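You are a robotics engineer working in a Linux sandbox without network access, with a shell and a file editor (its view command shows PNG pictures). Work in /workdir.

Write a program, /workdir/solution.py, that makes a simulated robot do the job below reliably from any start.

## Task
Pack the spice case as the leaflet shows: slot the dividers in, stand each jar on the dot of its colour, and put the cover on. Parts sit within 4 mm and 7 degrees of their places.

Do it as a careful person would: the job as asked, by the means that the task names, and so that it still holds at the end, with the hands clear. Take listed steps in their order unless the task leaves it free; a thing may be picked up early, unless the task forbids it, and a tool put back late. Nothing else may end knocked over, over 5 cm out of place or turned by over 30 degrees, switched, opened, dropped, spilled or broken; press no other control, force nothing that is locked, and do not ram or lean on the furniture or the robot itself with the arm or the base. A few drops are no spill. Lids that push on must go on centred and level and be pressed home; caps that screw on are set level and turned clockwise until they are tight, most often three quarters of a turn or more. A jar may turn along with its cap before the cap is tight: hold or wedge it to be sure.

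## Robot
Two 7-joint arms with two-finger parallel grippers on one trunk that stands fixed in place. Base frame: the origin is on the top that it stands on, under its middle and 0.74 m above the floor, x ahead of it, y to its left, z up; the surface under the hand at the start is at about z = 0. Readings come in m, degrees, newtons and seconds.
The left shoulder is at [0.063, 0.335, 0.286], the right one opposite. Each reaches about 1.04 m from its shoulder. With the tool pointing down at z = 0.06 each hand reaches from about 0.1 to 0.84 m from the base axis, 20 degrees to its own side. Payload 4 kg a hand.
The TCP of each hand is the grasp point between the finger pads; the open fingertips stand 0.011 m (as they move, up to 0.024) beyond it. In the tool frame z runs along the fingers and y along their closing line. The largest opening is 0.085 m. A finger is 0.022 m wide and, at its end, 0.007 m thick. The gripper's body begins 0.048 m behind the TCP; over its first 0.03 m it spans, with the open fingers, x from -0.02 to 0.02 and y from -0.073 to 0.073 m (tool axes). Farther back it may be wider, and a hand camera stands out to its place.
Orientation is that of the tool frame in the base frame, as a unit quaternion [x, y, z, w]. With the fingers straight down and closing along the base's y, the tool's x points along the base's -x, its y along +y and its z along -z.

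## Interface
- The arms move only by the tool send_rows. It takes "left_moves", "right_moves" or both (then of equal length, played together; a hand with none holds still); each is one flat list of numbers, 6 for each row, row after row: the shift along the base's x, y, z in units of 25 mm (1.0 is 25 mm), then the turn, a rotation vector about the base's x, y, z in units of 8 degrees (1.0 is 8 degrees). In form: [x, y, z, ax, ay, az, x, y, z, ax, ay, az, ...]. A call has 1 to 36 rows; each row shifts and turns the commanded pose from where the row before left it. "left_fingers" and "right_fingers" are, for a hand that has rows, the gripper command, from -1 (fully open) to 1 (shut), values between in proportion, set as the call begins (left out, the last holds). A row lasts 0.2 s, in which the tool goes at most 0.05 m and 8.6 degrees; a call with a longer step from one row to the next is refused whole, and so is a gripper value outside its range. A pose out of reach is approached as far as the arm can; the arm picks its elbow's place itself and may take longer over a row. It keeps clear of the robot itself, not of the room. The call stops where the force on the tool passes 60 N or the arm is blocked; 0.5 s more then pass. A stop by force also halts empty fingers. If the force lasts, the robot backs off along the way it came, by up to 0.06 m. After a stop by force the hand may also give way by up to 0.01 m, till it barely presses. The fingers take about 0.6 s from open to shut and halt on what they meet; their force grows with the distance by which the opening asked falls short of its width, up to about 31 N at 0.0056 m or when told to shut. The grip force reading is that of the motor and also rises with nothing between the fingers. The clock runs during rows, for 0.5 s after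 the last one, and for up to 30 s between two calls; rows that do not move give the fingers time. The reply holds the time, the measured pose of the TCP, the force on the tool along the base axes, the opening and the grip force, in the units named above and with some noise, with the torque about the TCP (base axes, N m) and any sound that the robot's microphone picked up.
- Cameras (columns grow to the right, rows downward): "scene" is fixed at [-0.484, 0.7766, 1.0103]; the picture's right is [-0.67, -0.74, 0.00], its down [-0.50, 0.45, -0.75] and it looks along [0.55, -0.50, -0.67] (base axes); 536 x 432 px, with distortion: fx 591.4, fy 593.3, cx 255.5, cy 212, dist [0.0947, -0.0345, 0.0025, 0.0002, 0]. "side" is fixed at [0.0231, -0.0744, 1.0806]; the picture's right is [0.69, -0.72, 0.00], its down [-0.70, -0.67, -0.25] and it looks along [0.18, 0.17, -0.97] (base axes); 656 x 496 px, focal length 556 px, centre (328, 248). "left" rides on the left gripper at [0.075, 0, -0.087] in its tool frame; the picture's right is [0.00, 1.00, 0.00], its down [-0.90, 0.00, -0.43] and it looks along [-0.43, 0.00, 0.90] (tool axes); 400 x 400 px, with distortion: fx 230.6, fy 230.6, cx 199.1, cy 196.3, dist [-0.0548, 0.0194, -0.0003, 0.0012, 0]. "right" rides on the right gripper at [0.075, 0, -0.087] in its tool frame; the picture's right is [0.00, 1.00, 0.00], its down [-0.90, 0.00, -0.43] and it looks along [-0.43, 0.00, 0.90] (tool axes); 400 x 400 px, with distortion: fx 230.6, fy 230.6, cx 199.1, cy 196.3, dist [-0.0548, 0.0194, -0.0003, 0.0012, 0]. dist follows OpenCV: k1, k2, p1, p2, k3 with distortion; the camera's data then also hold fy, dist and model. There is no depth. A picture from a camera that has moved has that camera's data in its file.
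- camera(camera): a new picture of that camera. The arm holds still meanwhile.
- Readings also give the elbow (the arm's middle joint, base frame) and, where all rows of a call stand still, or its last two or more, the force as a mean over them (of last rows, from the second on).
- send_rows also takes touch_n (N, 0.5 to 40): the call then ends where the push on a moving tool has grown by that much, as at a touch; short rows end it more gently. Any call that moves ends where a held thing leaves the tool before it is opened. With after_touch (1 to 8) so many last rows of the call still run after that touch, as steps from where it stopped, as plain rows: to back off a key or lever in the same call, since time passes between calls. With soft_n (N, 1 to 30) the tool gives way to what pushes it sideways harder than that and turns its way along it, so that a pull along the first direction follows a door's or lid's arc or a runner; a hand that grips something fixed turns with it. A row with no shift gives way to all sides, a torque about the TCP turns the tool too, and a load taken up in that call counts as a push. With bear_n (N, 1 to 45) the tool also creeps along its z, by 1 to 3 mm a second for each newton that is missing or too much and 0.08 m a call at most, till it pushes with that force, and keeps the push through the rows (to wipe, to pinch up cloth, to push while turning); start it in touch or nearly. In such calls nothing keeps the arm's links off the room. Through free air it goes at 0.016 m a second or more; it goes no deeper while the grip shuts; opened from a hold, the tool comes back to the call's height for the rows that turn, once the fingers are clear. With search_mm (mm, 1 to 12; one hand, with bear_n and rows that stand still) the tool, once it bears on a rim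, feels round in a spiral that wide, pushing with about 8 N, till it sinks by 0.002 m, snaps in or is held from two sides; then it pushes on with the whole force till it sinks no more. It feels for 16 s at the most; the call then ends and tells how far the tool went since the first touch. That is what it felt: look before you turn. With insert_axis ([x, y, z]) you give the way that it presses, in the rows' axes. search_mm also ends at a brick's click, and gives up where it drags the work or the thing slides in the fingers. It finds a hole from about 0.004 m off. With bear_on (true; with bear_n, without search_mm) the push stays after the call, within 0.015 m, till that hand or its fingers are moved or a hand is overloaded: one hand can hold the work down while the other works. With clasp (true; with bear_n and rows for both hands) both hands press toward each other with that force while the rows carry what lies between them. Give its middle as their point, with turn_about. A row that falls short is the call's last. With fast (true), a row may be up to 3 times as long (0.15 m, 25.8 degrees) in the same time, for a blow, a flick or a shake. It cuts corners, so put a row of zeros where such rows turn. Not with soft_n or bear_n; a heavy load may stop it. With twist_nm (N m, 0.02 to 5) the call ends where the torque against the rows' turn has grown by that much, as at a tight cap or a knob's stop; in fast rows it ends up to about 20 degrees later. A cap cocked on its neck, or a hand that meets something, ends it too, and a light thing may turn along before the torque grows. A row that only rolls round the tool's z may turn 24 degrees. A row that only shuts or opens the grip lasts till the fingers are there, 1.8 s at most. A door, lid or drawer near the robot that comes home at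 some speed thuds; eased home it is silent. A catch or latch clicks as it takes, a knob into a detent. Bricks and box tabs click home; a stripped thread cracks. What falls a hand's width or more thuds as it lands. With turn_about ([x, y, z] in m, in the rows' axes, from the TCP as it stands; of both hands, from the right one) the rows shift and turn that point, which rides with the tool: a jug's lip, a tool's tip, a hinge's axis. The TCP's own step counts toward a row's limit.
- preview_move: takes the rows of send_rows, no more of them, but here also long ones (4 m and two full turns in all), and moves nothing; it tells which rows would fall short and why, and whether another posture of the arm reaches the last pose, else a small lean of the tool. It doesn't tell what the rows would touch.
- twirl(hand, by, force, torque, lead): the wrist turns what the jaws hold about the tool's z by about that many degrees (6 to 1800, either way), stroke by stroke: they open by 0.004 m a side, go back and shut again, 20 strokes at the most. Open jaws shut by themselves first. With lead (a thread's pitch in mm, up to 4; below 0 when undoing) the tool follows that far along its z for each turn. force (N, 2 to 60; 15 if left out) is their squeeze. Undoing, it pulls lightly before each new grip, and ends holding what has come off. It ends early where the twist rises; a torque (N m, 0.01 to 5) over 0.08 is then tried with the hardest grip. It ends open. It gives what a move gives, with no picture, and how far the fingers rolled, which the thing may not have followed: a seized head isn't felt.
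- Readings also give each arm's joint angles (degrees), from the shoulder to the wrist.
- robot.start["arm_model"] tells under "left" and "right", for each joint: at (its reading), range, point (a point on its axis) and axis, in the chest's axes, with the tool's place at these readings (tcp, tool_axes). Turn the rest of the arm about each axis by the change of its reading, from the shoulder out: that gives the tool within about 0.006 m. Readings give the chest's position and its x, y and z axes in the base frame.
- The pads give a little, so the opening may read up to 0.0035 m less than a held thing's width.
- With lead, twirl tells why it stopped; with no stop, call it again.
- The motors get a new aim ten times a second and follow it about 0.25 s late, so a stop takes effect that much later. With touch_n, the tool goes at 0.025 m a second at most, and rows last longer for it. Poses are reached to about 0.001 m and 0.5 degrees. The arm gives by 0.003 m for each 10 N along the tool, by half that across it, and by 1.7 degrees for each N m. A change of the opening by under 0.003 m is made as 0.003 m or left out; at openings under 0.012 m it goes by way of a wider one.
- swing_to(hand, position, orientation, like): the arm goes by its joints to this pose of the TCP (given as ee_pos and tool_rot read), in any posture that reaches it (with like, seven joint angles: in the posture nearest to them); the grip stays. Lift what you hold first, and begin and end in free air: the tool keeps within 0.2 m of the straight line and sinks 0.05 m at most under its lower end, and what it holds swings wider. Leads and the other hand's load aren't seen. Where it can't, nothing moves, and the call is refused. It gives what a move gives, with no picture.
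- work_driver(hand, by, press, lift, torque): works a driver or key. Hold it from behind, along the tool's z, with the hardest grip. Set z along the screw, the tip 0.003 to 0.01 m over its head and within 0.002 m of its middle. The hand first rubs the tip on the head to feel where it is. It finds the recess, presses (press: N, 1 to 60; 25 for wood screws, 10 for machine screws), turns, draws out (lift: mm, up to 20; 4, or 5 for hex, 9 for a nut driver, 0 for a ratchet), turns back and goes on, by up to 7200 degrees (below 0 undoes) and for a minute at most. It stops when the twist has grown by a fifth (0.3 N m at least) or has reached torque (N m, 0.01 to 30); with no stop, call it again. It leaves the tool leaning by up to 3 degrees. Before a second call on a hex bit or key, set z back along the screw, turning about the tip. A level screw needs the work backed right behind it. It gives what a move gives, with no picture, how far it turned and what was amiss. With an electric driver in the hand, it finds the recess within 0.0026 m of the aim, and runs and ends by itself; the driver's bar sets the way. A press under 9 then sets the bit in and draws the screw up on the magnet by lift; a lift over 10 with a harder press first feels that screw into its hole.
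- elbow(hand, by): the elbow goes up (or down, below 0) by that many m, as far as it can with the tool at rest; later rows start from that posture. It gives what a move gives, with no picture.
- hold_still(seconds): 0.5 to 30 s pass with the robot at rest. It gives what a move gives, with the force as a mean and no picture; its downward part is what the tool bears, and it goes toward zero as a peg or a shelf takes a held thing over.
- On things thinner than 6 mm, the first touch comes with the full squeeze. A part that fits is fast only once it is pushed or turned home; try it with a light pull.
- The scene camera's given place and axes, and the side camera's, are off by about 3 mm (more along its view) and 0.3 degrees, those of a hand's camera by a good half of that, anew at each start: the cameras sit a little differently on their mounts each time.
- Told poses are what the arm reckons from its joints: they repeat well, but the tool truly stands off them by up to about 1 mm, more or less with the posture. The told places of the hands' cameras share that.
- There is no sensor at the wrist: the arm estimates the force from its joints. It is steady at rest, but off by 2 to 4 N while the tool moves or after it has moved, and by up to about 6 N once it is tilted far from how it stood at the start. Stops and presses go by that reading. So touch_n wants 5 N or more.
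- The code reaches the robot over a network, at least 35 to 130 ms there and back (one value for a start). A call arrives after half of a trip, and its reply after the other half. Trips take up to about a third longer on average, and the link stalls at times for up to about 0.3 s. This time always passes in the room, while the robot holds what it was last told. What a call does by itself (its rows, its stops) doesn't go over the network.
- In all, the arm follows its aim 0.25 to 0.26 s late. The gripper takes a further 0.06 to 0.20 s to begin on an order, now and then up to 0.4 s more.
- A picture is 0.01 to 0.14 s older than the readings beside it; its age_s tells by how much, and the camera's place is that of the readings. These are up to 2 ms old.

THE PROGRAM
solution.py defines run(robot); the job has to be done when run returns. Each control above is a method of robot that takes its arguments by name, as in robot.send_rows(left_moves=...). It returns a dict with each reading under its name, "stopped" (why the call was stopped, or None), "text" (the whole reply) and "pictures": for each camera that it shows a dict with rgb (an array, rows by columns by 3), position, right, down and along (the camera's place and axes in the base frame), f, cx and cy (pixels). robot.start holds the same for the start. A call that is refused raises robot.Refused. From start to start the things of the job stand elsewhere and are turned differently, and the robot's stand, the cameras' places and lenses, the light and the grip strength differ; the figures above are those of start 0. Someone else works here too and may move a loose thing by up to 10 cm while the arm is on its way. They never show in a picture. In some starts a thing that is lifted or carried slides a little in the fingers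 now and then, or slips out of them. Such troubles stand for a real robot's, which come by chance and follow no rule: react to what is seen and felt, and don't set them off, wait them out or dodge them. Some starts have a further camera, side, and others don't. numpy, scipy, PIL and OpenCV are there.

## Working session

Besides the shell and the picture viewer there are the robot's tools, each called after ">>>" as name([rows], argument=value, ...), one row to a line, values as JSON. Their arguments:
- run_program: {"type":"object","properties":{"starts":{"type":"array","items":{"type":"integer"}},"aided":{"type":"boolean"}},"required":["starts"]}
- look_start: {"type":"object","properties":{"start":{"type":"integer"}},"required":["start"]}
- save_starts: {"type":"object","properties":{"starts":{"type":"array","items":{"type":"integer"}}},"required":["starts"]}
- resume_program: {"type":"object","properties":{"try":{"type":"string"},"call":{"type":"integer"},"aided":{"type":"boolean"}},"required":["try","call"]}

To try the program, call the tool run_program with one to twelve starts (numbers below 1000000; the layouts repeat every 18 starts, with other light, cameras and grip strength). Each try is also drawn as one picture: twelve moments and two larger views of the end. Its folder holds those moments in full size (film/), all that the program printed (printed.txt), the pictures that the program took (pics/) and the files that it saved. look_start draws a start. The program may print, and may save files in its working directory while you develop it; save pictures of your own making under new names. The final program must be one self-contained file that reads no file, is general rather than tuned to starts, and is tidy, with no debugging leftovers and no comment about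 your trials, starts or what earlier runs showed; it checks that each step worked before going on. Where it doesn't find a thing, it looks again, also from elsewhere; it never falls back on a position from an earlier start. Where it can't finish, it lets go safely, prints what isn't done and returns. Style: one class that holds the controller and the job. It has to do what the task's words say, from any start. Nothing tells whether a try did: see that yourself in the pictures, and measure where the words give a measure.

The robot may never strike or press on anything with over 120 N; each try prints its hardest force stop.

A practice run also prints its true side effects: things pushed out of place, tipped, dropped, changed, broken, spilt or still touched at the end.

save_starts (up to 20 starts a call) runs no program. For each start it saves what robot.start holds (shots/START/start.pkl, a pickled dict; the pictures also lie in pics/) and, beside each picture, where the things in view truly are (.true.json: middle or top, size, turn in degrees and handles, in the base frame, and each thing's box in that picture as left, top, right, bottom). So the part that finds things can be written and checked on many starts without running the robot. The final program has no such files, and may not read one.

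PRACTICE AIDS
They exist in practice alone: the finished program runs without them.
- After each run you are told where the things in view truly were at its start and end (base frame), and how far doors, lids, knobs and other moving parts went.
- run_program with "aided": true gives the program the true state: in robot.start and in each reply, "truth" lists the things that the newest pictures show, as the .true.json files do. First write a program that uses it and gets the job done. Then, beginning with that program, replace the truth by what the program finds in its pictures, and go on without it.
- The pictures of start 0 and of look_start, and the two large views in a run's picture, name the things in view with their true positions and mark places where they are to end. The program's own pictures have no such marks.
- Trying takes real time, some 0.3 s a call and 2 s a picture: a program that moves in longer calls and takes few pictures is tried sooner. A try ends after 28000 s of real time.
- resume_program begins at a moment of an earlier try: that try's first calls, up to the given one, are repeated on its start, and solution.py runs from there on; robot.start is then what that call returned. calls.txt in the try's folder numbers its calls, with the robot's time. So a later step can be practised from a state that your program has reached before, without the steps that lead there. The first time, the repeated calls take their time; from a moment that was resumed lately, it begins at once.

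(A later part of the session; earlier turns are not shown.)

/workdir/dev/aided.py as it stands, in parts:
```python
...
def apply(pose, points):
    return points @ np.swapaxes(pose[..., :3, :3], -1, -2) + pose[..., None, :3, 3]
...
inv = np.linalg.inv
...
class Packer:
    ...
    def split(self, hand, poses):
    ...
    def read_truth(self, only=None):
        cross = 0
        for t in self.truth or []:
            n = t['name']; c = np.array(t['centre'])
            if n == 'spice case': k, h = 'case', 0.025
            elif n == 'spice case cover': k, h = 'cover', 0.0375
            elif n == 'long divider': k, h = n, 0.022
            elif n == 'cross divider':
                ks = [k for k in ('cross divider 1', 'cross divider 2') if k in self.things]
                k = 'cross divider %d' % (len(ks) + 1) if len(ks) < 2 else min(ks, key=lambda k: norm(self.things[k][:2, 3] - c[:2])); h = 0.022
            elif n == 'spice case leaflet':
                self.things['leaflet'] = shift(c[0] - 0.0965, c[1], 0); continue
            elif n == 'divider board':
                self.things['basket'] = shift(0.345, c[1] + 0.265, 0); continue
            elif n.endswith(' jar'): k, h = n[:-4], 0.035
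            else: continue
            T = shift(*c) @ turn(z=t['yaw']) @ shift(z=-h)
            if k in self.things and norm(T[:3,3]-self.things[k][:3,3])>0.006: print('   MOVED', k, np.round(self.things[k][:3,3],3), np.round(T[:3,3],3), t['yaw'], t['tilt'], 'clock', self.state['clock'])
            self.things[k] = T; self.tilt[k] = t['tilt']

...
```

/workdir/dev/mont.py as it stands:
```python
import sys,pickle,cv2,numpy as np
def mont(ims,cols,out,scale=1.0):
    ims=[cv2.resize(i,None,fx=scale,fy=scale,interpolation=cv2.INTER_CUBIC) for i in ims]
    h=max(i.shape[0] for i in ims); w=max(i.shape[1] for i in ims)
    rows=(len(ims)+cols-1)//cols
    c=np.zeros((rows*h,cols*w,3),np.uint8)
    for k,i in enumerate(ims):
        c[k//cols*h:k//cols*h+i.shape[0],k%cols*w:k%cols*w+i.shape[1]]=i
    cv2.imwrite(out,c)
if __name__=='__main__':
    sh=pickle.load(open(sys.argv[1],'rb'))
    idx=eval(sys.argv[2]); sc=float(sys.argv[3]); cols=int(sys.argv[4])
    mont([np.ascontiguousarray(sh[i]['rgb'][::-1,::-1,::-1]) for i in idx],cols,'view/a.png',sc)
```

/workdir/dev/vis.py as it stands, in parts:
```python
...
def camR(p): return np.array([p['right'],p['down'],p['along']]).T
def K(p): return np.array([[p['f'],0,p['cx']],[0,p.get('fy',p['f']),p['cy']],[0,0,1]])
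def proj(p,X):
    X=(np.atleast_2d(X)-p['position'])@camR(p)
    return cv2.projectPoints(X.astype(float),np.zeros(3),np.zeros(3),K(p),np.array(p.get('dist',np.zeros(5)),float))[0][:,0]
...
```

```bash
cd /workdir && grep -E "^==|jar |case \[|cover" truth.txt | grep -v "jar board" | awk '{ if ($1=="==") {printf "\n%s:", $2} else print }' | sed -e 's/\[0.05, 0.05, 0.07\]//; s/\[0.175, 0.118, 0.05\]//; s/\[0.184, 0.127, 0.075\]//; s/ jar//; s/spice case//' | tr -s ' ' | tr '\n' ';' | sed 's/;;/\n/g'; echo; python3 - <<'E'
import pickle
for s in ['006_start0','007_start19','007_start20','007_start22','007_start24','007_start27','007_start28']:
    sh=pickle.load(open(f'runs/{s}/shots.pkl','rb'))
    print(s,len(sh),[ (i,p['name'][:14],p['hand'][0]) for i,p in enumerate(sh)] if s=='007_start19' else '')
E
```

```text
;0: mint [0.111, -0.008, 0.035] -18.0 0; paprika [0.399, -0.159, 0.044] 17.0 0; pepper [0.24, -0.15, 0.044] 3.0 0; salt [0.45, -0.242, 0.044] -73.0 0; [0.323, 0.063, 0.025] 121.0 0; cover [0.472, 0.391, 0.047] 0.0 0; sumac [0.32, -0.121, 0.044] -180.0 0; turmeric [0.184, -0.273, 0.04] 110.0 14
1: mint [0.374, -0.571, 0.035] 136.0 0; paprika [0.27, -0.314, 0.044] 51.0 0; pepper [0.345, -0.467, 0.044] -12.0 0; salt [0.161, -0.518, 0.035] -169.0 0; [0.347, -0.073, 0.025] -119.0 0; cover [0.454, 0.233, 0.047] -175.0 0; sumac [0.154, -0.448, 0.025] 96.0 90; turmeric [0.139, -0.151, 0.035] 105.0 0
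2: mint [0.175, -0.21, 0.04] -104.0 15; paprika [0.357, -0.217, 0.044] -63.0 0; pepper [0.21, -0.376, 0.044] -168.0 0; salt [0.433, -0.434, 0.044] -38.0 0; [0.354, -0.023, 0.025] -32.0 0; cover [0.411, 0.293, 0.047] 11.0 0; sumac [0.455, -0.197, 0.044] 81.0 0; turmeric [0.269, -0.448, 0.044] -103.0 0
3: mint [0.061, -0.15, 0.035] -23.0 0; paprika [0.269, -0.259, 0.044] -86.0 0; pepper [0.34, -0.285, 0.044] 111.0 0; salt [0.471, -0.452, 0.044] -101.0 0; [0.335, -0.084, 0.025] 166.0 0; cover [0.462, 0.28, 0.047] 14.0 0; sumac [0.218, -0.382, 0.044] -143.0 0; turmeric [0.291, -0.533, 0.04] -35.0 15
4: mint [0.438, -0.564, 0.039] -135.0 12; paprika [0.196, -0.401, 0.044] -11.0 0; pepper [0.342, -0.304, 0.044] 176.0 0; salt [0.118, -0.176, 0.035] 131.0 0; [0.36, -0.1, 0.025] -95.0 0; cover [0.487, 0.263, 0.046] 4.0 5; sumac [0.583, -0.376, 0.035] 48.0 0; turmeric [0.298, -0.483, 0.044] 24.0 0
5: mint [0.268, -0.136, 0.044] -157.0 0; paprika [0.43, -0.379, 0.035] -137.0 0; pepper [0.062, -0.182, 0.035] -9.0 0; salt [0.405, -0.132, 0.044] -133.0 0; [0.356, 0.125, 0.025] -43.0 0; cover [0.415, 0.414, 0.047] -90.0 0; sumac [0.513, -0.208, 0.035] 117.0 0; turmeric [0.337, -0.271, 0.044] 104.0 0
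6: mint [0.274, -0.066, 0.025] 10.0 90; paprika [0.386, -0.09, 0.039] -153.0 13; pepper [0.497, -0.292, 0.039] -47.0 13; salt [0.437, -0.22, 0.044] -80.0 0; [0.378, 0.054, 0.025] -153.0 0; cover [0.496, 0.359, 0.046] 154.0 4; sumac [0.199, -0.059, 0.035] -17.0 0; turmeric [0.324, -0.408, 0.04] -75.0 17
7: mint [0.253, -0.226, 0.044] -22.0 0; paprika [0.196, -0.04, 0.035] 170.0 0; pepper [0.188, -0.304, 0.04] 107.0 18; salt [0.557, -0.443, 0.035] 73.0 0; [0.371, 0.054, 0.025] 86.0 0; cover [0.453, 0.328, 0.047] 170.0 0; sumac [0.258, -0.475, 0.035] 77.0 0; turmeric [0.417, -0.157, 0.044] 91.0 0
8: mint [0.103, -0.182, 0.035] -133.0 0; paprika [0.392, -0.471, 0.044] 99.0 0; pepper [0.337, -0.231, 0.04] 174.0 16; salt [0.242, -0.309, 0.044] 101.0 0; [0.328, -0.068, 0.025] 127.0 0; cover [0.46, 0.266, 0.047] 2.0 0; sumac [0.138, -0.482, 0.039] -33.0 13; turmeric [0.234, -0.465, 0.044] 93.0 0
9: mint [0.351, -0.27, 0.044] 123.0 0; paprika [0.43, -0.32, 0.044] -24.0 0; pepper [0.039, -0.177, 0.035] 162.0 0; salt [0.48, -0.524, 0.04] -20.0 16; [0.336, -0.085, 0.025] 27.0 0; cover [0.428, 0.278, 0.047] -175.0 0; sumac [0.154, -0.475, 0.025] 84.0 90; turmeric [0.217, -0.576, 0.035] -23.0 0
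10: mint [0.444, 0.091, 0.035] -2.0 0; paprika [0.239, -0.453, 0.035] -48.0 0; pepper [0.091, 0.094, 0.035] 156.0 0; salt [0.124, -0.053, 0.035] -47.0 0; [0.297, -0.005, 0.025] 165.0 0; cover [0.411, 0.303, 0.047] -94.0 0; sumac [0.258, -0.195, 0.044] 151.0 0; turmeric [0.375, -0.437, 0.035] -77.0 0
11: mint [0.316, -0.39, 0.035] -55.0 0; paprika [0.477, -0.211, 0.044] 8.0 0; pepper [0.369, -0.043, 0.044] -133.0 0; salt [0.255, -0.06, 0.044] 24.0 0; [0.297, 0.177, 0.025] 7.0 0; cover [0.477, 0.451, 0.045] 92.0 6; sumac [0.351, 0.04, 0.035] 162.0 0; turmeric [0.399, -0.297, 0.044] 102.0 0
12: mint [0.401, -0.11, 0.039] -3.0 13; paprika [0.219, -0.482, 0.035] 54.0 0; pepper [0.262, -0.101, 0.035] 91.0 0; salt [0.28, -0.246, 0.044] 22.0 0; [0.303, 0.034, 0.025] 5.0 0; cover [0.466, 0.367, 0.047] 0.0 0; sumac [0.087, -0.065, 0.035] -7.0 0; turmeric [0.47, -0.425, 0.04] 176.0 15
13: mint [0.1, -0.021, 0.035] -33.0 0; paprika [0.476, -0.419, 0.035] 167.0 0; pepper [0.636, -0.188, 0.035] 108.0 0; salt [0.453, -0.31, 0.044] -125.0 0; [0.327, 0.107, 0.025] -166.0 0; cover [0.417, 0.373, 0.047] -91.0 0; sumac [0.279, -0.319, 0.044] 113.0 0; turmeric [0.325, -0.094, 0.044] -74.0 0
14: mint [0.246, -0.365, 0.044] 86.0 0; paprika [0.289, -0.533, 0.044] -40.0 0; pepper [0.363, -0.293, 0.044] -144.0 0; salt [0.412, -0.515, 0.044] 67.0 0; [0.364, -0.051, 0.025] -172.0 0; cover [0.487, 0.267, 0.046] -16.0 4; sumac [0.205, -0.534, 0.044] 173.0 0; turmeric [0.272, -0.191, 0.035] -174.0 0
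15: mint [0.492, -0.379, 0.04] -143.0 15; paprika [0.194, -0.422, 0.044] -153.0 0; pepper [0.209, -0.204, 0.044] -63.0 0; salt [0.423, -0.458, 0.044] 12.0 0; [0.309, -0.037, 0.025] 90.0 0; cover [0.469, 0.292, 0.047] -164.0 0; sumac [0.214, -0.291, 0.044] 90.0 0; turmeric [0.333, -0.408, 0.044] 147.0 0
16: mint [0.142, -0.396, 0.025] 88.0 90; paprika [0.09, 0.025, 0.035] -14.0 0; pepper [0.443, -0.366, 0.044] -174.0 0; salt [0.459, -0.277, 0.044] -91.0 0; [0.341, -0.085, 0.025] -86.0 0; cover [0.454, 0.305, 0.047] -77.0 0; sumac [0.015, -0.095, 0.035] 153.0 0; turmeric [0.206, -0.483, 0.044] -23.0 0
17: mint [0.153, -0.334, 0.041] 122.0 23; paprika [0.405, -0.28, 0.044] 30.0 0; pepper [0.286, -0.182, 0.044] 74.0 0; salt [0.345, -0.419, 0.044] 35.0 0; [0.306, -0.009, 0.025] -95.0 0; cover [0.408, 0.342, 0.047] -89.0 0; sumac [0.357, -0.158, 0.044] -84.0 0; turmeric [0.187, -0.135, 0.04] -87.0 17;
006_start0 77 
007_start19 55 [(0, 'survey', 'l'), (1, 'survey', 'l'), (2, 'survey', 'l'), (3, 'calib', 'l'), (4, 'calib', 'l'), (5, 'calib', 'l'), (6, 'survey', 'r'), (7, 'survey', 'r'), (8, 'survey', 'r'), (9, 'survey', 'r'), (10, 'calib', 'r'), (11, 'calib', 'r'), (12, 'calib', 'r'), (13, 'pre long divid', 'l'), (14, 'grip long divi', 'l'), (15, 'hover long div', 'l'), (16, 'observe long d', 'r'), (17, 'after long div', 'l'), (18, 'pre cross divi', 'r'), (19, 'grip cross div', 'r'), (20, 'hover cross di', 'r'), (21, 'observe cross ', 'l'), (22, 'after cross di', 'r'), (23, 'pre cross divi', 'l'), (24, 'grip cross div', 'l'), (25, 'hover cross di', 'l'), (26, 'observe cross ', 'r'), (27, 'after cross di', 'l'), (28, 'pre mint', 'r'), (29, 'grip mint', 'r'), (30, 'hover mint', 'r'), (31, 'after mint', 'r'), (32, 'pre paprika', 'r'), (33, 'grip paprika', 'r'), (34, 'hover paprika',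 'r'), (35, 'after paprika', 'r'), (36, 'pre turmeric', 'r'), (37, 'grip turmeric', 'r'), (38, 'hover turmeric', 'r'), (39, 'after turmeric', 'r'), (40, 'peek sumac', 'r'), (41, 'peek sumac', 'r'), (42, 'pre pepper', 'r'), (43, 'grip pepper', 'r'), (44, 'hover pepper', 'r'), (45, 'after pepper', 'r'), (46, 'pre salt', 'r'), (47, 'grip salt', 'r'), (48, 'hover salt', 'r'), (49, 'after salt', 'r'), (50, 'pre cover', 'l'), (51, 'grip cover', 'l'), (52, 'hover cover', 'l'), (53, 'observe cover', 'r'), (54, 'after cover', 'l')]
007_start20 53 
007_start22 55 
007_start24 49 
007_start27 52 
007_start28 55 
```

```bash
cd /workdir && python3 dev/mont.py runs/007_start19/shots.pkl "range(0,12)" 1.0 4
```

```text
(no output)
```

View /workdir/view/a.png

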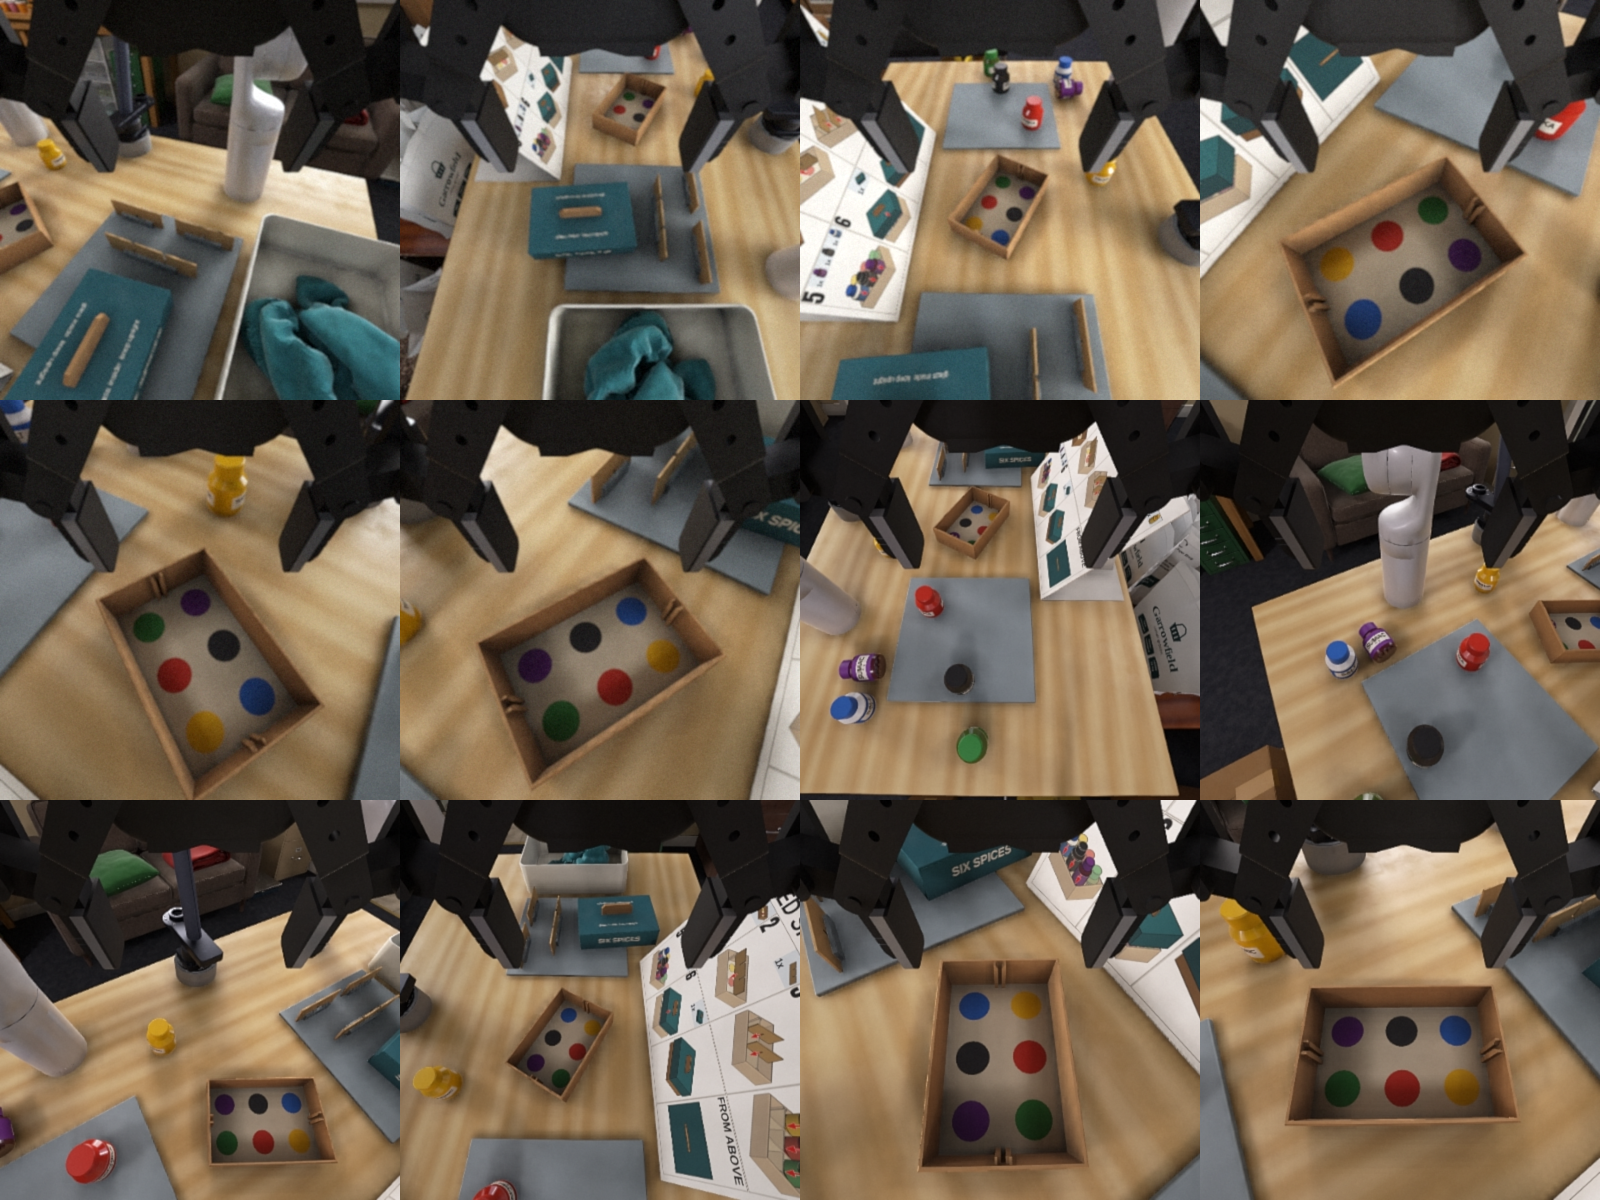

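```bash
cd /workdir && python3 dev/mont.py runs/007_start22/shots.pkl "[13,14,15,16,17,18,20,21,27,28,29,30,31,38,39,50]" 1.0 4
```

```text
(no output)
```

View /workdir/view/a.png

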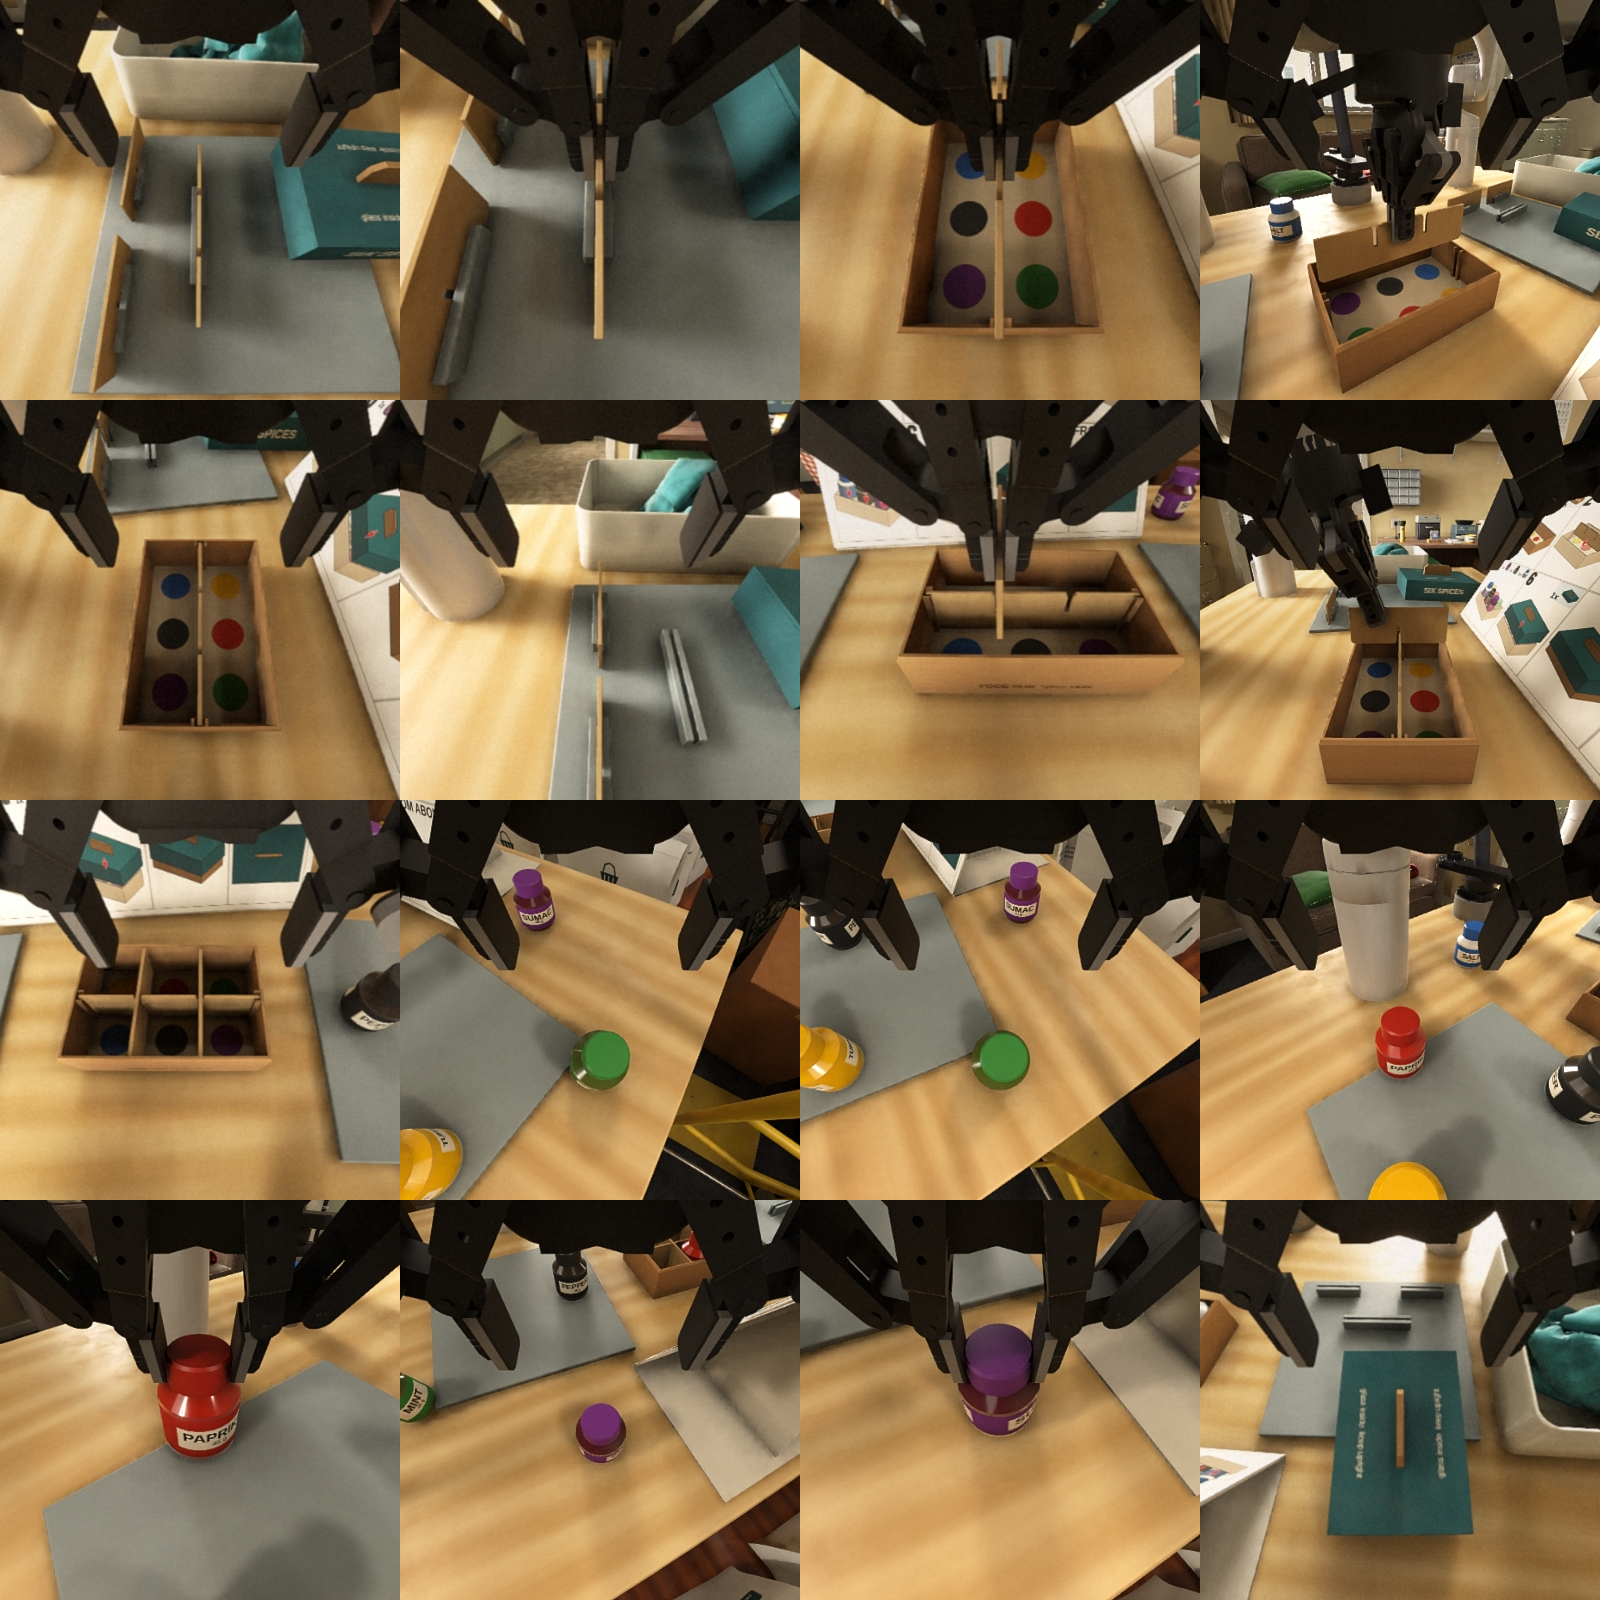

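```bash
cd /workdir && python3 - <<'E'
import pickle,numpy as np
sh=pickle.load(open('runs/007_start24/shots.pkl','rb'))
for i,p in enumerate(sh):
    l=[t['centre'] for t in p['truth'] if 'leaflet' in t['name']]
    h=p['hand']
    print(i,p['name'],h,l,np.round(p['tool'][:3,3],2),np.round(p['state'][h+'_joint angles']).astype(int),p['state']['clock']) if i>=12 else None
E
grep -n -E "STOP|short|observer|cost" runs/007_start24/printed.txt | cut -c1-220
```

```text
12 calib right [[0.605, 0.02, 0.133]] [0.37 0.03 0.15] [ 26  37 -38  94  26  58 -12] 70.1
13 pre long divider left [[0.605, 0.02, 0.133]] [0.31 0.29 0.16] [ -27   13  -50  130   22   45 -130] 78.0
14 grip long divider left [[0.605, 0.02, 0.133]] [0.31 0.3  0.06] [ -11   29  -31  139   50   27 -156] 83.4
15 hover long divider left [[0.605, 0.02, 0.133]] [0.38 0.05 0.11] [  10   41  -54  109   49   55 -116] 88.3
16 observe long divider right [[0.605, 0.02, 0.133]] [ 0.42 -0.03  0.19] [ -1  37 -23  98 -34  59 -61] 92.3
17 after long divider left [[0.605, 0.02, 0.133]] [0.37 0.05 0.15] [  10   38  -57  106   43   60 -112] 102.8
18 pre cross divider 1 right [] [0.24 0.32 0.15] [ 60  53 -31  59  24  62   5] 113.0
19 grip cross divider 1 right [] [0.24 0.34 0.06] [ 61  62 -30  59  28  53   3] 118.3
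20 hover cross divider 1 right [[0.605, 0.02, 0.133]] [0.42 0.04 0.11] [ 13  47 -45  92  26  50  54] 123.4
21 observe cross divider 1 left [[0.605, 0.02, 0.133]] [0.44 0.12 0.19] [-25  58 -64  84   9  75 -79] 127.5
22 after cross divider 1 right [[0.605, 0.02, 0.133]] [0.43 0.02 0.15] [  9  44 -49  90  24  56  57] 137.7
23 pre cross divider 2 left [[0.605, 0.02, 0.133]] [0.25 0.19 0.15] [ -9  46 -91 128  48  77 -20] 149.2
24 grip cross divider 2 left [[0.605, 0.02, 0.133]] [0.25 0.21 0.06] [ -3  55 -76 138  66  66 -34] 154.8
25 hover cross divider 2 left [[0.605, 0.02, 0.133]] [0.36 0.02 0.11] [ 14  59 -68  90  51  82 -28] 159.3
26 observe cross divider 2 right [[0.605, 0.02, 0.133]] [0.3  0.01 0.19] [ 35  24 -55 136  93  53  45] 168.9
27 after cross divider 2 left [[0.605, 0.02, 0.133]] [0.38 0.01 0.13] [ 16  57 -67  87  52  86 -28] 178.7
28 peek mint right [[0.605, 0.02, 0.133]] [ 0.3  -0.07  0.14] [  5  33 -63 118  41  53  89] 186.3
29 peek mint right [[0.605, 0.02, 0.133]] [ 0.27 -0.07  0.15] [  25   12  -13  132  -27   27 -105] 195.3
30 peek paprika right [[0.605, 0.02, 0.133]] [ 0.39 -0.06  0.16] [  34   24   -4  106   -1   48 -127] 198.2
31 peek paprika right [[0.605, 0.02, 0.133]] [ 0.37 -0.07  0.16] [  29   24  -11  107    2   49 -101] 200.2
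32 peek turmeric right [] [ 0.34 -0.39  0.16] [ -3   9  14 129  -7  42 -98] 204.3
33 peek turmeric right [] [ 0.32 -0.38  0.16] [ -5   8  10 130  -6  43 -70] 206.4
34 pre sumac right [[0.605, 0.02, 0.133]] [ 0.2  -0.06  0.17] [ 40  12 -27 122   8  47 -89] 209.9
35 grip sumac right [[0.605, 0.02, 0.133]] [ 0.2  -0.06  0.08] [  48   26  -19  130   19   26 -100] 215.1
36 hover sumac right [[0.605, 0.02, 0.133]] [0.31 0.05 0.16] [ 41  31 -22  96  14  55 -87] 218.9
37 after sumac right [[0.605, 0.02, 0.133]] [0.32 0.05 0.18] [ 41  30 -23  94  13  58 -86] 229.7
38 peek pepper right [[0.605, 0.02, 0.133]] [ 0.51 -0.27  0.16] [   9   27    5  100   -6   51 -121] 234.3
39 peek pepper right [[0.605, 0.02, 0.133]] [ 0.5  -0.27  0.16] [  4  27  -4 101  -1  52 -96] 236.4
40 pre salt right [[0.605, 0.02, 0.133]] [ 0.44 -0.22  0.18] [ 11  20  -6 107   2  53 -98] 238.3
41 grip salt right [[0.605, 0.02, 0.133]] [ 0.44 -0.22  0.08] [ 13  30  -4 115   3  35 -99] 243.6
42 hover salt right [[0.605, 0.02, 0.133]] [0.42 0.1  0.16] [  43   42  -14   74   11   64 -106] 248.2
43 after salt right [[0.605, 0.02, 0.133]] [0.42 0.1  0.18] [  43   40  -13   73    9   67 -105] 258.7
44 pre cover left [[0.605, 0.02, 0.133]] [0.5  0.36 0.19] [-46  48 -76  97  48  75 -14] 267.4
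45 grip cover left [[0.605, 0.02, 0.133]] [0.5  0.36 0.09] [-43  55 -68 105  58  63 -20] 273.1
46 hover cover left [[0.608, 0.009, 0.133]] [0.38 0.05 0.16] [ -3  62 -91 102  62  85  55] 279.2
47 observe cover right [[0.608, 0.009, 0.133]] [ 0.42 -0.03  0.19] [ 10  35  -6  98 -43  65 -53] 283.2
48 after cover left [[0.608, 0.009, 0.133]] [0.38 0.05 0.21] [ -4  58 -95  98  57  90  58] 292.9
4:long divider left cost 0.74 gaps 0.032 0.027 lean [ 6.  0. -0.] roll 106.0 73.0 t 75.1
8:   observer 0.0 0.09682872961247649
13:   STOP stopped in row 18 (left hand): the force on the tool changed by as much as was asked; the commanded pose now lies on the row's line, as far along as the tool got [0.1, 0.3, 1.3]
17:cross divider 1 right cost 2.05 gaps 0.032 0.011 lean [12.  0. -0.] roll 19.0 77.0 t 107.5
21:   observer 0.0 0.05129931600283858
29:cross divider 2 left cost 0.83 gaps 0.032 0.011 lean [12.  0. -0.] roll -43.0 -15.0 t 144.2
33:   observer 0.0 0.0912467188969666
41:   travel short left (array([-3.5, -2.3,  2.9]), array([-0.55, -1.11, -0.25])) [-89.7, 11.2, -82.4, 105.2, 10.9, 72.7, -55.4]
45:sumac right cost 0.64 gaps 0.047 0.008 lean [ 0.  0. -0.] roll -80.0 -75.0 t 206.4
56:salt right cost 0.80 gaps 0.051 0.008 lean [ 0.  0. -0.] roll -97.0 -99.0 t 236.4
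63:   STOP stopped in row 18 (right hand): the force on the tool changed by as much as was asked; the commanded pose now lies on the row's line, as far along as the tool got [0.8, -0.8, 0.7]
67:cover left cost 1.21 gaps 0.053 0.033 lean [ 0.  0. -0.] roll -29.0 -112.0 t 263.5
71:   observer 0.0 0.05244044520727073
76:   STOP stopped in row 10 (left hand): the force on the tool changed by as much as was asked; the commanded pose now lies on the row's line, as far along as the tool got [0.3, 0.0, 2.5]
```

```bash
cd /workdir && cat > dev/pads.py <<'E'
import pickle,cv2,numpy as np,sys
sys.path.insert(0,'dev')
from vis import *
from mont import mont
ims=[]
for s,i in (('007_start22',10),('007_start19',4),('007_start27',10),('007_start20',5)):
    p=pickle.load(open(f'runs/{s}/shots.pkl','rb'))[i]
    im=cv2.undistort(p['rgb'],K(p),np.array(p['dist']))
    im=(255*(im/255.)**0.6).astype(np.uint8)[:,:,::-1]
    c=cv2.resize(im[215:335,40:140],None,fx=4,fy=4,interpolation=cv2.INTER_CUBIC)
    T=np.linalg.inv(p['tool'])
    def pr(X):
        X=np.array(X)@p['tool'][:3,:3].T+p['tool'][:3,3]
        Y=(X-p['position'])@camR(p); uv=Y[:,:2]/Y[:,2:]*p['f']+[p['cx'],p['cy']]
        return ((uv-[40,215]+0.5)*4-0.5)
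    d=c.copy()
    import itertools
    cs=[(x,y,z) for x in(-0.011,0.011) for y in(-0.0426,-0.0496) for z in (0.011,0.011-0.0375)]
    uv=pr(cs)
    for a,b in itertools.combinations(range(8),2):
        if bin(a^b).count('1')==1: cv2.line(d,tuple(np.round(uv[a]).astype(int)),tuple(np.round(uv[b]).astype(int)),(0,0,255),1)
    ims+=[c,d]
    print(np.round(T@np.r_[p['position'],1],5), np.round(T[:3,:3]@camR(p),4).tolist(), p['state'][p['hand']+'_grip_width'])
mont(ims,4,'view/a.png',1)
E
python3 dev/pads.py
```

```text
[ 7.614e-02  7.600e-04 -8.696e-02  1.000e+00] [[-0.0005, -0.9024, -0.4309], [1.0, 0.0002, -0.0014], [0.0013, -0.4309, 0.9024]] 0.0853
[ 7.462e-02  7.800e-04 -8.667e-02  1.000e+00] [[-0.0007, -0.9029, -0.4298], [1.0, -0.0007, -0.0001], [-0.0001, -0.4298, 0.9029]] 0.0851
[ 7.438e-02 -6.700e-04 -8.732e-02  1.000e+00] [[0.0013, -0.9025, -0.4308], [1.0, 0.0019, -0.0011], [0.0019, -0.4307, 0.9025]] 0.0853
[ 7.537e-02  5.200e-04 -8.695e-02  1.000e+00] [[0.0009, -0.9032, -0.4293], [1.0, 0.0011, -0.0004], [0.001, -0.4294, 0.9032]] 0.0851
```

View /workdir/view/a.png

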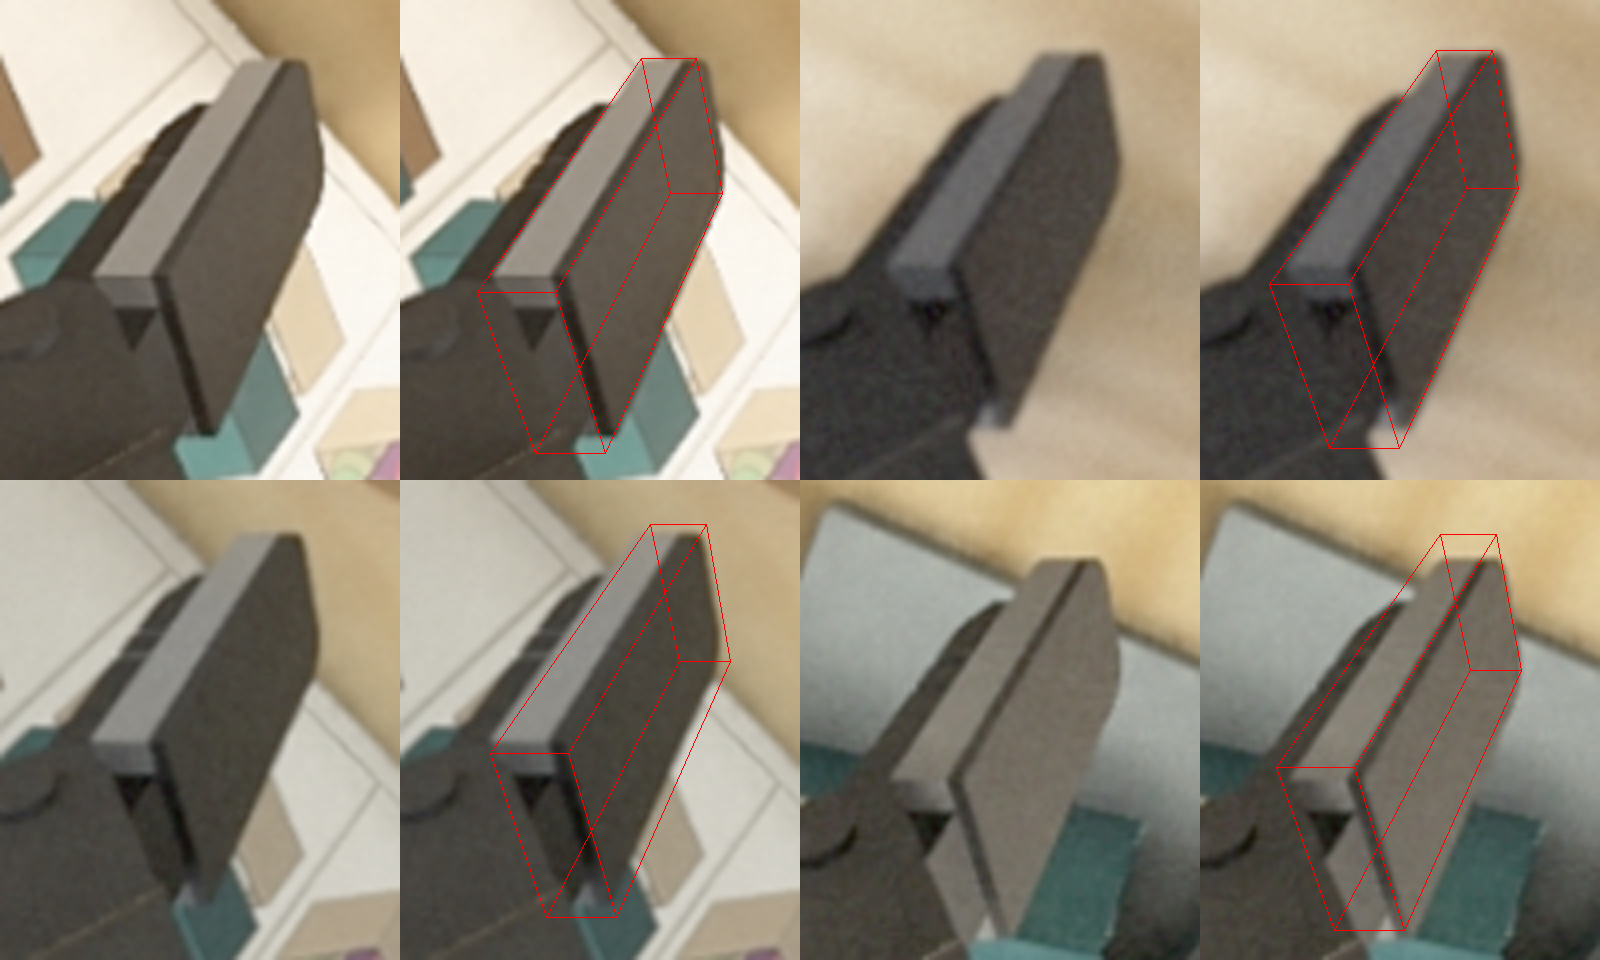

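```bash
cd /workdir && cat > dev/stats.py <<'E'
import pickle,cv2,numpy as np,sys,glob
sys.path.insert(0,'dev')
from vis import *
Ms=[]
for f in sorted(glob.glob('shots/*/start.pkl'))[:38]:
    s=pickle.load(open(f,'rb'))
    for h in('left','right'):
        p=s['pictures'][h]; R=Rot.from_quat(s[h+'_tool_rot']).as_matrix()
        Ms.append(np.r_[R.T@(np.array(p['position'])-s[h+'_ee_pos']), R.T@p['along']])
Ms=np.array(Ms); print(Ms.mean(0),Ms.std(0), np.degrees(np.arcsin(-Ms[:,3].mean())))
# colour stats
import collections
st=collections.defaultdict(list)
def samp(p,X,im):
    uv=proj(p,X)
    ok=(uv[:,0]>3)&(uv[:,0]<396)&(uv[:,1]>3)&(uv[:,1]<225)&(((np.array(X)-p['position'])@p['along'])>0.05)
    u=np.round(uv[ok]).astype(int); return im[u[:,1],u[:,0]]
for s in ['006_start0','007_start19','007_start20','007_start22','007_start24','007_start27','007_start28']:
    sh=pickle.load(open(f'runs/{s}/shots.pkl','rb'))
    for h in('left','right'):
        ps=[p for p in sh if p['hand']==h]
        sv=[p for p in ps if p['name']=='survey']
        px=np.concatenate([cv2.GaussianBlur(p['rgb'].astype(np.float32),(0,0),1.5)[:225:3,::3].reshape(-1,3) for p in sv])
        L=np.log(px+4); c=np.c_[L[:,0]-L[:,1],L[:,2]-L[:,1]]
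        m=(c[:,0]>0.08)&(c[:,0]<0.4)&(c[:,1]<-0.15)&(c[:,1]>-0.8)&(px[:,1]>np.percentile(px[:,1],50))
        ref=np.median(c[m],0)
        print(s,h,'table',np.round(ref,3),np.round(m.mean(),2),np.median(px[m],0))
        for p in ps:
            if p['name'].split()[0] not in('survey','calib','pre','peek','after'): continue
            im=cv2.GaussianBlur(p['rgb'].astype(np.float32),(0,0),1.0); L=np.log(im+4)
            F=np.dstack([L[...,0]-L[...,1]-ref[0],L[...,2]-L[...,1]-ref[1],L.max(2)-np.percentile(L[:225].max(2),80)])
            for t in p['truth']:
                c=np.array(t['centre']); n=t['name']
                if t.get('tilt') is None or t['tilt']>3: continue
                R=Rot.from_euler('z',t['yaw'],degrees=True)
                if n.endswith(' jar'):
                    st[n+' cap'].append(samp(p,c+[[0,0,0.035],[0.008,0,0.035],[-0.008,0,0.035]],F))
                elif n=='spice case' and p['name'] in('calib','survey'):
                    for k,(a,b) in dict(green=(1,.5),red=(0,.5),yellow=(-1,.5),purple=(1,-.5),black=(0,-.5),blue=(-1,-.5)).items():
                        if p['name']=='calib': st['dot '+k].append(samp(p,c+R.apply([[a*.057,b*.057,-0.021]]),F))
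                    if p['name']=='calib':
                        st['floor'].append(samp(p,c+R.apply([[.028,0,-.021],[-.028,0,-.021]]),F))
                        st['rim'].append(samp(p,c+R.apply([[x,y,.025] for x in(-.05,0,.05) for y in(-.0573,.0573)]),F))
                    for sg in(-1,1):
                        nrm=R.apply([0,sg,0]); d=np.array(p['position'])-c-nrm*0.059
                        if d@nrm>0.08: st['wall out'].append(samp(p,c+R.apply([[x,sg*.059,0.005] for x in(-.05,0,.05)]),F))
                        if d@nrm<-0.08: st['wall in'].append(samp(p,c+R.apply([[x,sg*.0555,0.012] for x in(-.05,0,.05)]),F))
                elif n=='spice case cover':
                    st['cover'].append(samp(p,c+R.apply([[x,y,.0125] for x in(-.075,.075) for y in(-.05,.05)]),F))
                    st['handle'].append(samp(p,c+R.apply([[0,0,.033]]),F))
                elif 'divider' in n and 'board' not in n and c[2]>0.03:
                    nrm=R.apply([0,1,0]); d=np.array(p['position'])-c
                    if abs(d@nrm)>0.08: st['divider'].append(samp(p,c+R.apply([[x,0,.008] for x in(-.04,.04)]),F))
                elif n=='divider board': st['board'].append(samp(p,c*[1,1,0]+R.apply([[x,-0.06,.009] for x in(-.1,0,.1)]),F))
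                elif 'leaflet' in n: st['leaflet'].append(samp(p,[[0.51+0.143*u,c[1]+y,0.265*u] for u in(.02,.3,.6) for y in(-.2,-.1,0.1,.2)],F))
for k,v in st.items():
    v=np.concatenate(v); q=np.percentile(v,[10,50,90],axis=0).T
    print('%-18s'%k,len(v),'  '.join('%5.2f %5.2f %5.2f |'%tuple(r) for r in q))
E
python3 dev/stats.py
```

```text
[ 7.50966331e-02  1.41508362e-05 -8.72167437e-02 -4.30592394e-01
 -2.46687204e-05  9.02550817e-01] [0.0005765  0.00061543 0.00022225 0.00083976 0.00105842 0.00039532] 25.50516079989578
006_start0 left table [ 0.155 -0.37 ] 0.34 [181.66035 154.62581 105.53425]
006_start0 right table [ 0.191 -0.418] 0.36 [188.07074 154.30902 101.61499]
007_start19 left table [ 0.172 -0.318] 0.33 [176.23889 145.87166 105.73215]
007_start19 right table [ 0.198 -0.314] 0.36 [172.26357 140.06201 101.71099]
007_start20 left table [ 0.161 -0.411] 0.32 [201.72389  169.78473  111.682335]
007_start20 right table [ 0.184 -0.437] 0.37 [187.15375 154.13927  98.17587]
007_start22 left table [ 0.196 -0.43 ] 0.32 [199.20908 160.87363 103.06875]
007_start22 right table [ 0.231 -0.466] 0.38 [208.08061 163.89926 102.98699]
007_start24 left table [ 0.217 -0.429] 0.34 [209.93578 167.2583  108.65181]
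007_start24 right table [ 0.239 -0.441] 0.32 [183.84483 143.09909  92.31193]
007_start27 left table [ 0.206 -0.392] 0.39 [202.61342 163.6801  110.86654]
007_start27 right table [ 0.12  -0.366] 0.33 [197.85252 174.46065 119.70699]
007_start28 left table [ 0.211 -0.385] 0.34 [171.72559 136.8598   92.68619]
007_start28 right table [ 0.248 -0.401] 0.31 [156.46611 120.90006  80.44599]
wall out           53  0.14  0.19  0.23 |  -0.22 -0.16 -0.08 |  -0.75 -0.49 -0.20 |
wall in            169  0.12  0.20  0.25 |  -0.22 -0.14 -0.06 |  -0.80 -0.53 -0.19 |
divider            115  0.02  0.08  0.13 |  -0.18 -0.10 -0.01 |  -0.80 -0.59 -0.31 |
paprika jar cap    153  0.38  1.12  1.23 |  -0.02  0.08  0.30 |  -0.33 -0.11  0.04 |
mint jar cap       91 -0.98 -0.89 -0.70 |  -0.40 -0.32  0.05 |  -0.64 -0.39 -0.26 |
salt jar cap       100 -0.88 -0.79 -0.69 |   0.40  0.93  0.96 |  -0.68 -0.34 -0.14 |
pepper jar cap     95 -0.59 -0.14 -0.11 |   0.32  0.35  0.38 |  -1.60 -1.37 -0.77 |
sumac jar cap      103 -0.64  0.49  0.57 |   0.41  1.14  1.24 |  -0.73 -0.51 -0.27 |
cover              67 -0.75 -0.71 -0.67 |   0.37  0.40  0.42 |  -0.84 -0.69 -0.53 |
handle             22  0.04  0.10  0.13 |  -0.09 -0.03  0.05 |  -0.50 -0.19 -0.09 |
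board              137 -0.24 -0.21 -0.13 |   0.25  0.33  0.36 |  -0.87 -0.54 -0.27 |
leaflet            206 -0.17 -0.14 -0.09 |   0.25  0.29  0.35 |  -0.17  0.05  0.24 |
dot green          42 -0.81 -0.77 -0.72 |  -0.48 -0.39 -0.33 |  -1.54 -1.17 -0.83 |
dot red            42  1.05  1.10  1.17 |   0.06  0.10  0.14 |  -0.59 -0.44 -0.18 |
dot yellow         42  0.18  0.21  0.25 |  -1.51 -1.32 -1.12 |  -0.55 -0.39 -0.23 |
dot purple         42  0.49  0.54  0.60 |   1.00  1.07  1.14 |  -1.48 -1.29 -1.11 |
dot black          42 -0.13 -0.10 -0.06 |   0.29  0.32  0.34 |  -1.93 -1.71 -1.56 |
dot blue           42 -0.68 -0.64 -0.59 |   0.84  0.88  0.92 |  -1.37 -0.90 -0.70 |
floor              84 -0.06 -0.05 -0.01 |   0.10  0.14  0.17 |  -0.44 -0.17 -0.03 |
rim                227  0.05  0.10  0.13 |  -0.10 -0.05 -0.01 |  -0.36 -0.17 -0.03 |
turmeric jar cap   113 -0.63  0.06  0.11 |  -1.94 -1.48  0.37 |  -0.59  0.06  0.19 |
```

```bash
cd /workdir && cat > dev/mnt.py <<'E'
import pickle,cv2,numpy as np,sys,glob
sys.path.insert(0,'dev')
from vis import *
Ms=[]
for f in glob.glob('runs/00[67]*/shots.pkl'):
    for p in pickle.load(open(f,'rb')):
        if p['name'].startswith('grip'):
            T=p['tool']; Ms.append(np.r_[T[:3,:3].T@(np.array(p['position'])-T[:3,3]), T[:3,:3].T@p['along'],p['age_s']])
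Ms=np.array(Ms); print(Ms.mean(0),Ms.std(0), np.degrees(np.arcsin(-Ms[:,3].mean())))
print({k:v for k,v in p.items() if k not in('rgb','truth','state','tool','held')})
E
python3 dev/mnt.py; python3 - <<'E'
import pickle,cv2,numpy as np,sys
sys.path.insert(0,'/workdir/dev')
from mont import mont
ims=[]
for s,idx in (('007_start27',None),):
    sh=pickle.load(open(f'/workdir/runs/{s}/shots.pkl','rb'))
    for p in sh:
        if p['name'].split()[0] in ('grip','hover') and 'divider' not in p['name'] and 'cover' not in p['name']:
            ims.append(np.ascontiguousarray(p['rgb'][110:330,100:300][::-1,::-1,::-1]))
mont(ims[:10],5,'/workdir/view/a.png',1.6)
E
```

```text
[ 7.49361444e-02  9.05032165e-05 -8.72176968e-02 -4.30085177e-01
  9.06295262e-05  9.02786422e-01  4.37666667e-02] [0.00056681 0.00059043 0.0002406  0.00085591 0.00116396 0.00040502
 0.02176263] 25.472965817607783
{'position': array([ 0.3679, -0.0227,  0.2965]), 'right': array([-0.2542, -0.9671,  0.0119]), 'down': array([-0.8742,  0.235 ,  0.4249]), 'along': array([-0.4137,  0.0975, -0.9051]), 'f': 230.6, 'cx': 199.1, 'cy': 196.3, 'fy': 230.6, 'dist': array([-0.0548,  0.0194, -0.0003,  0.0012,  0.    ]), 'model': 'radial', 'age_s': 0.041, 'name': 'after cover', 'hand': 'left'}
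```

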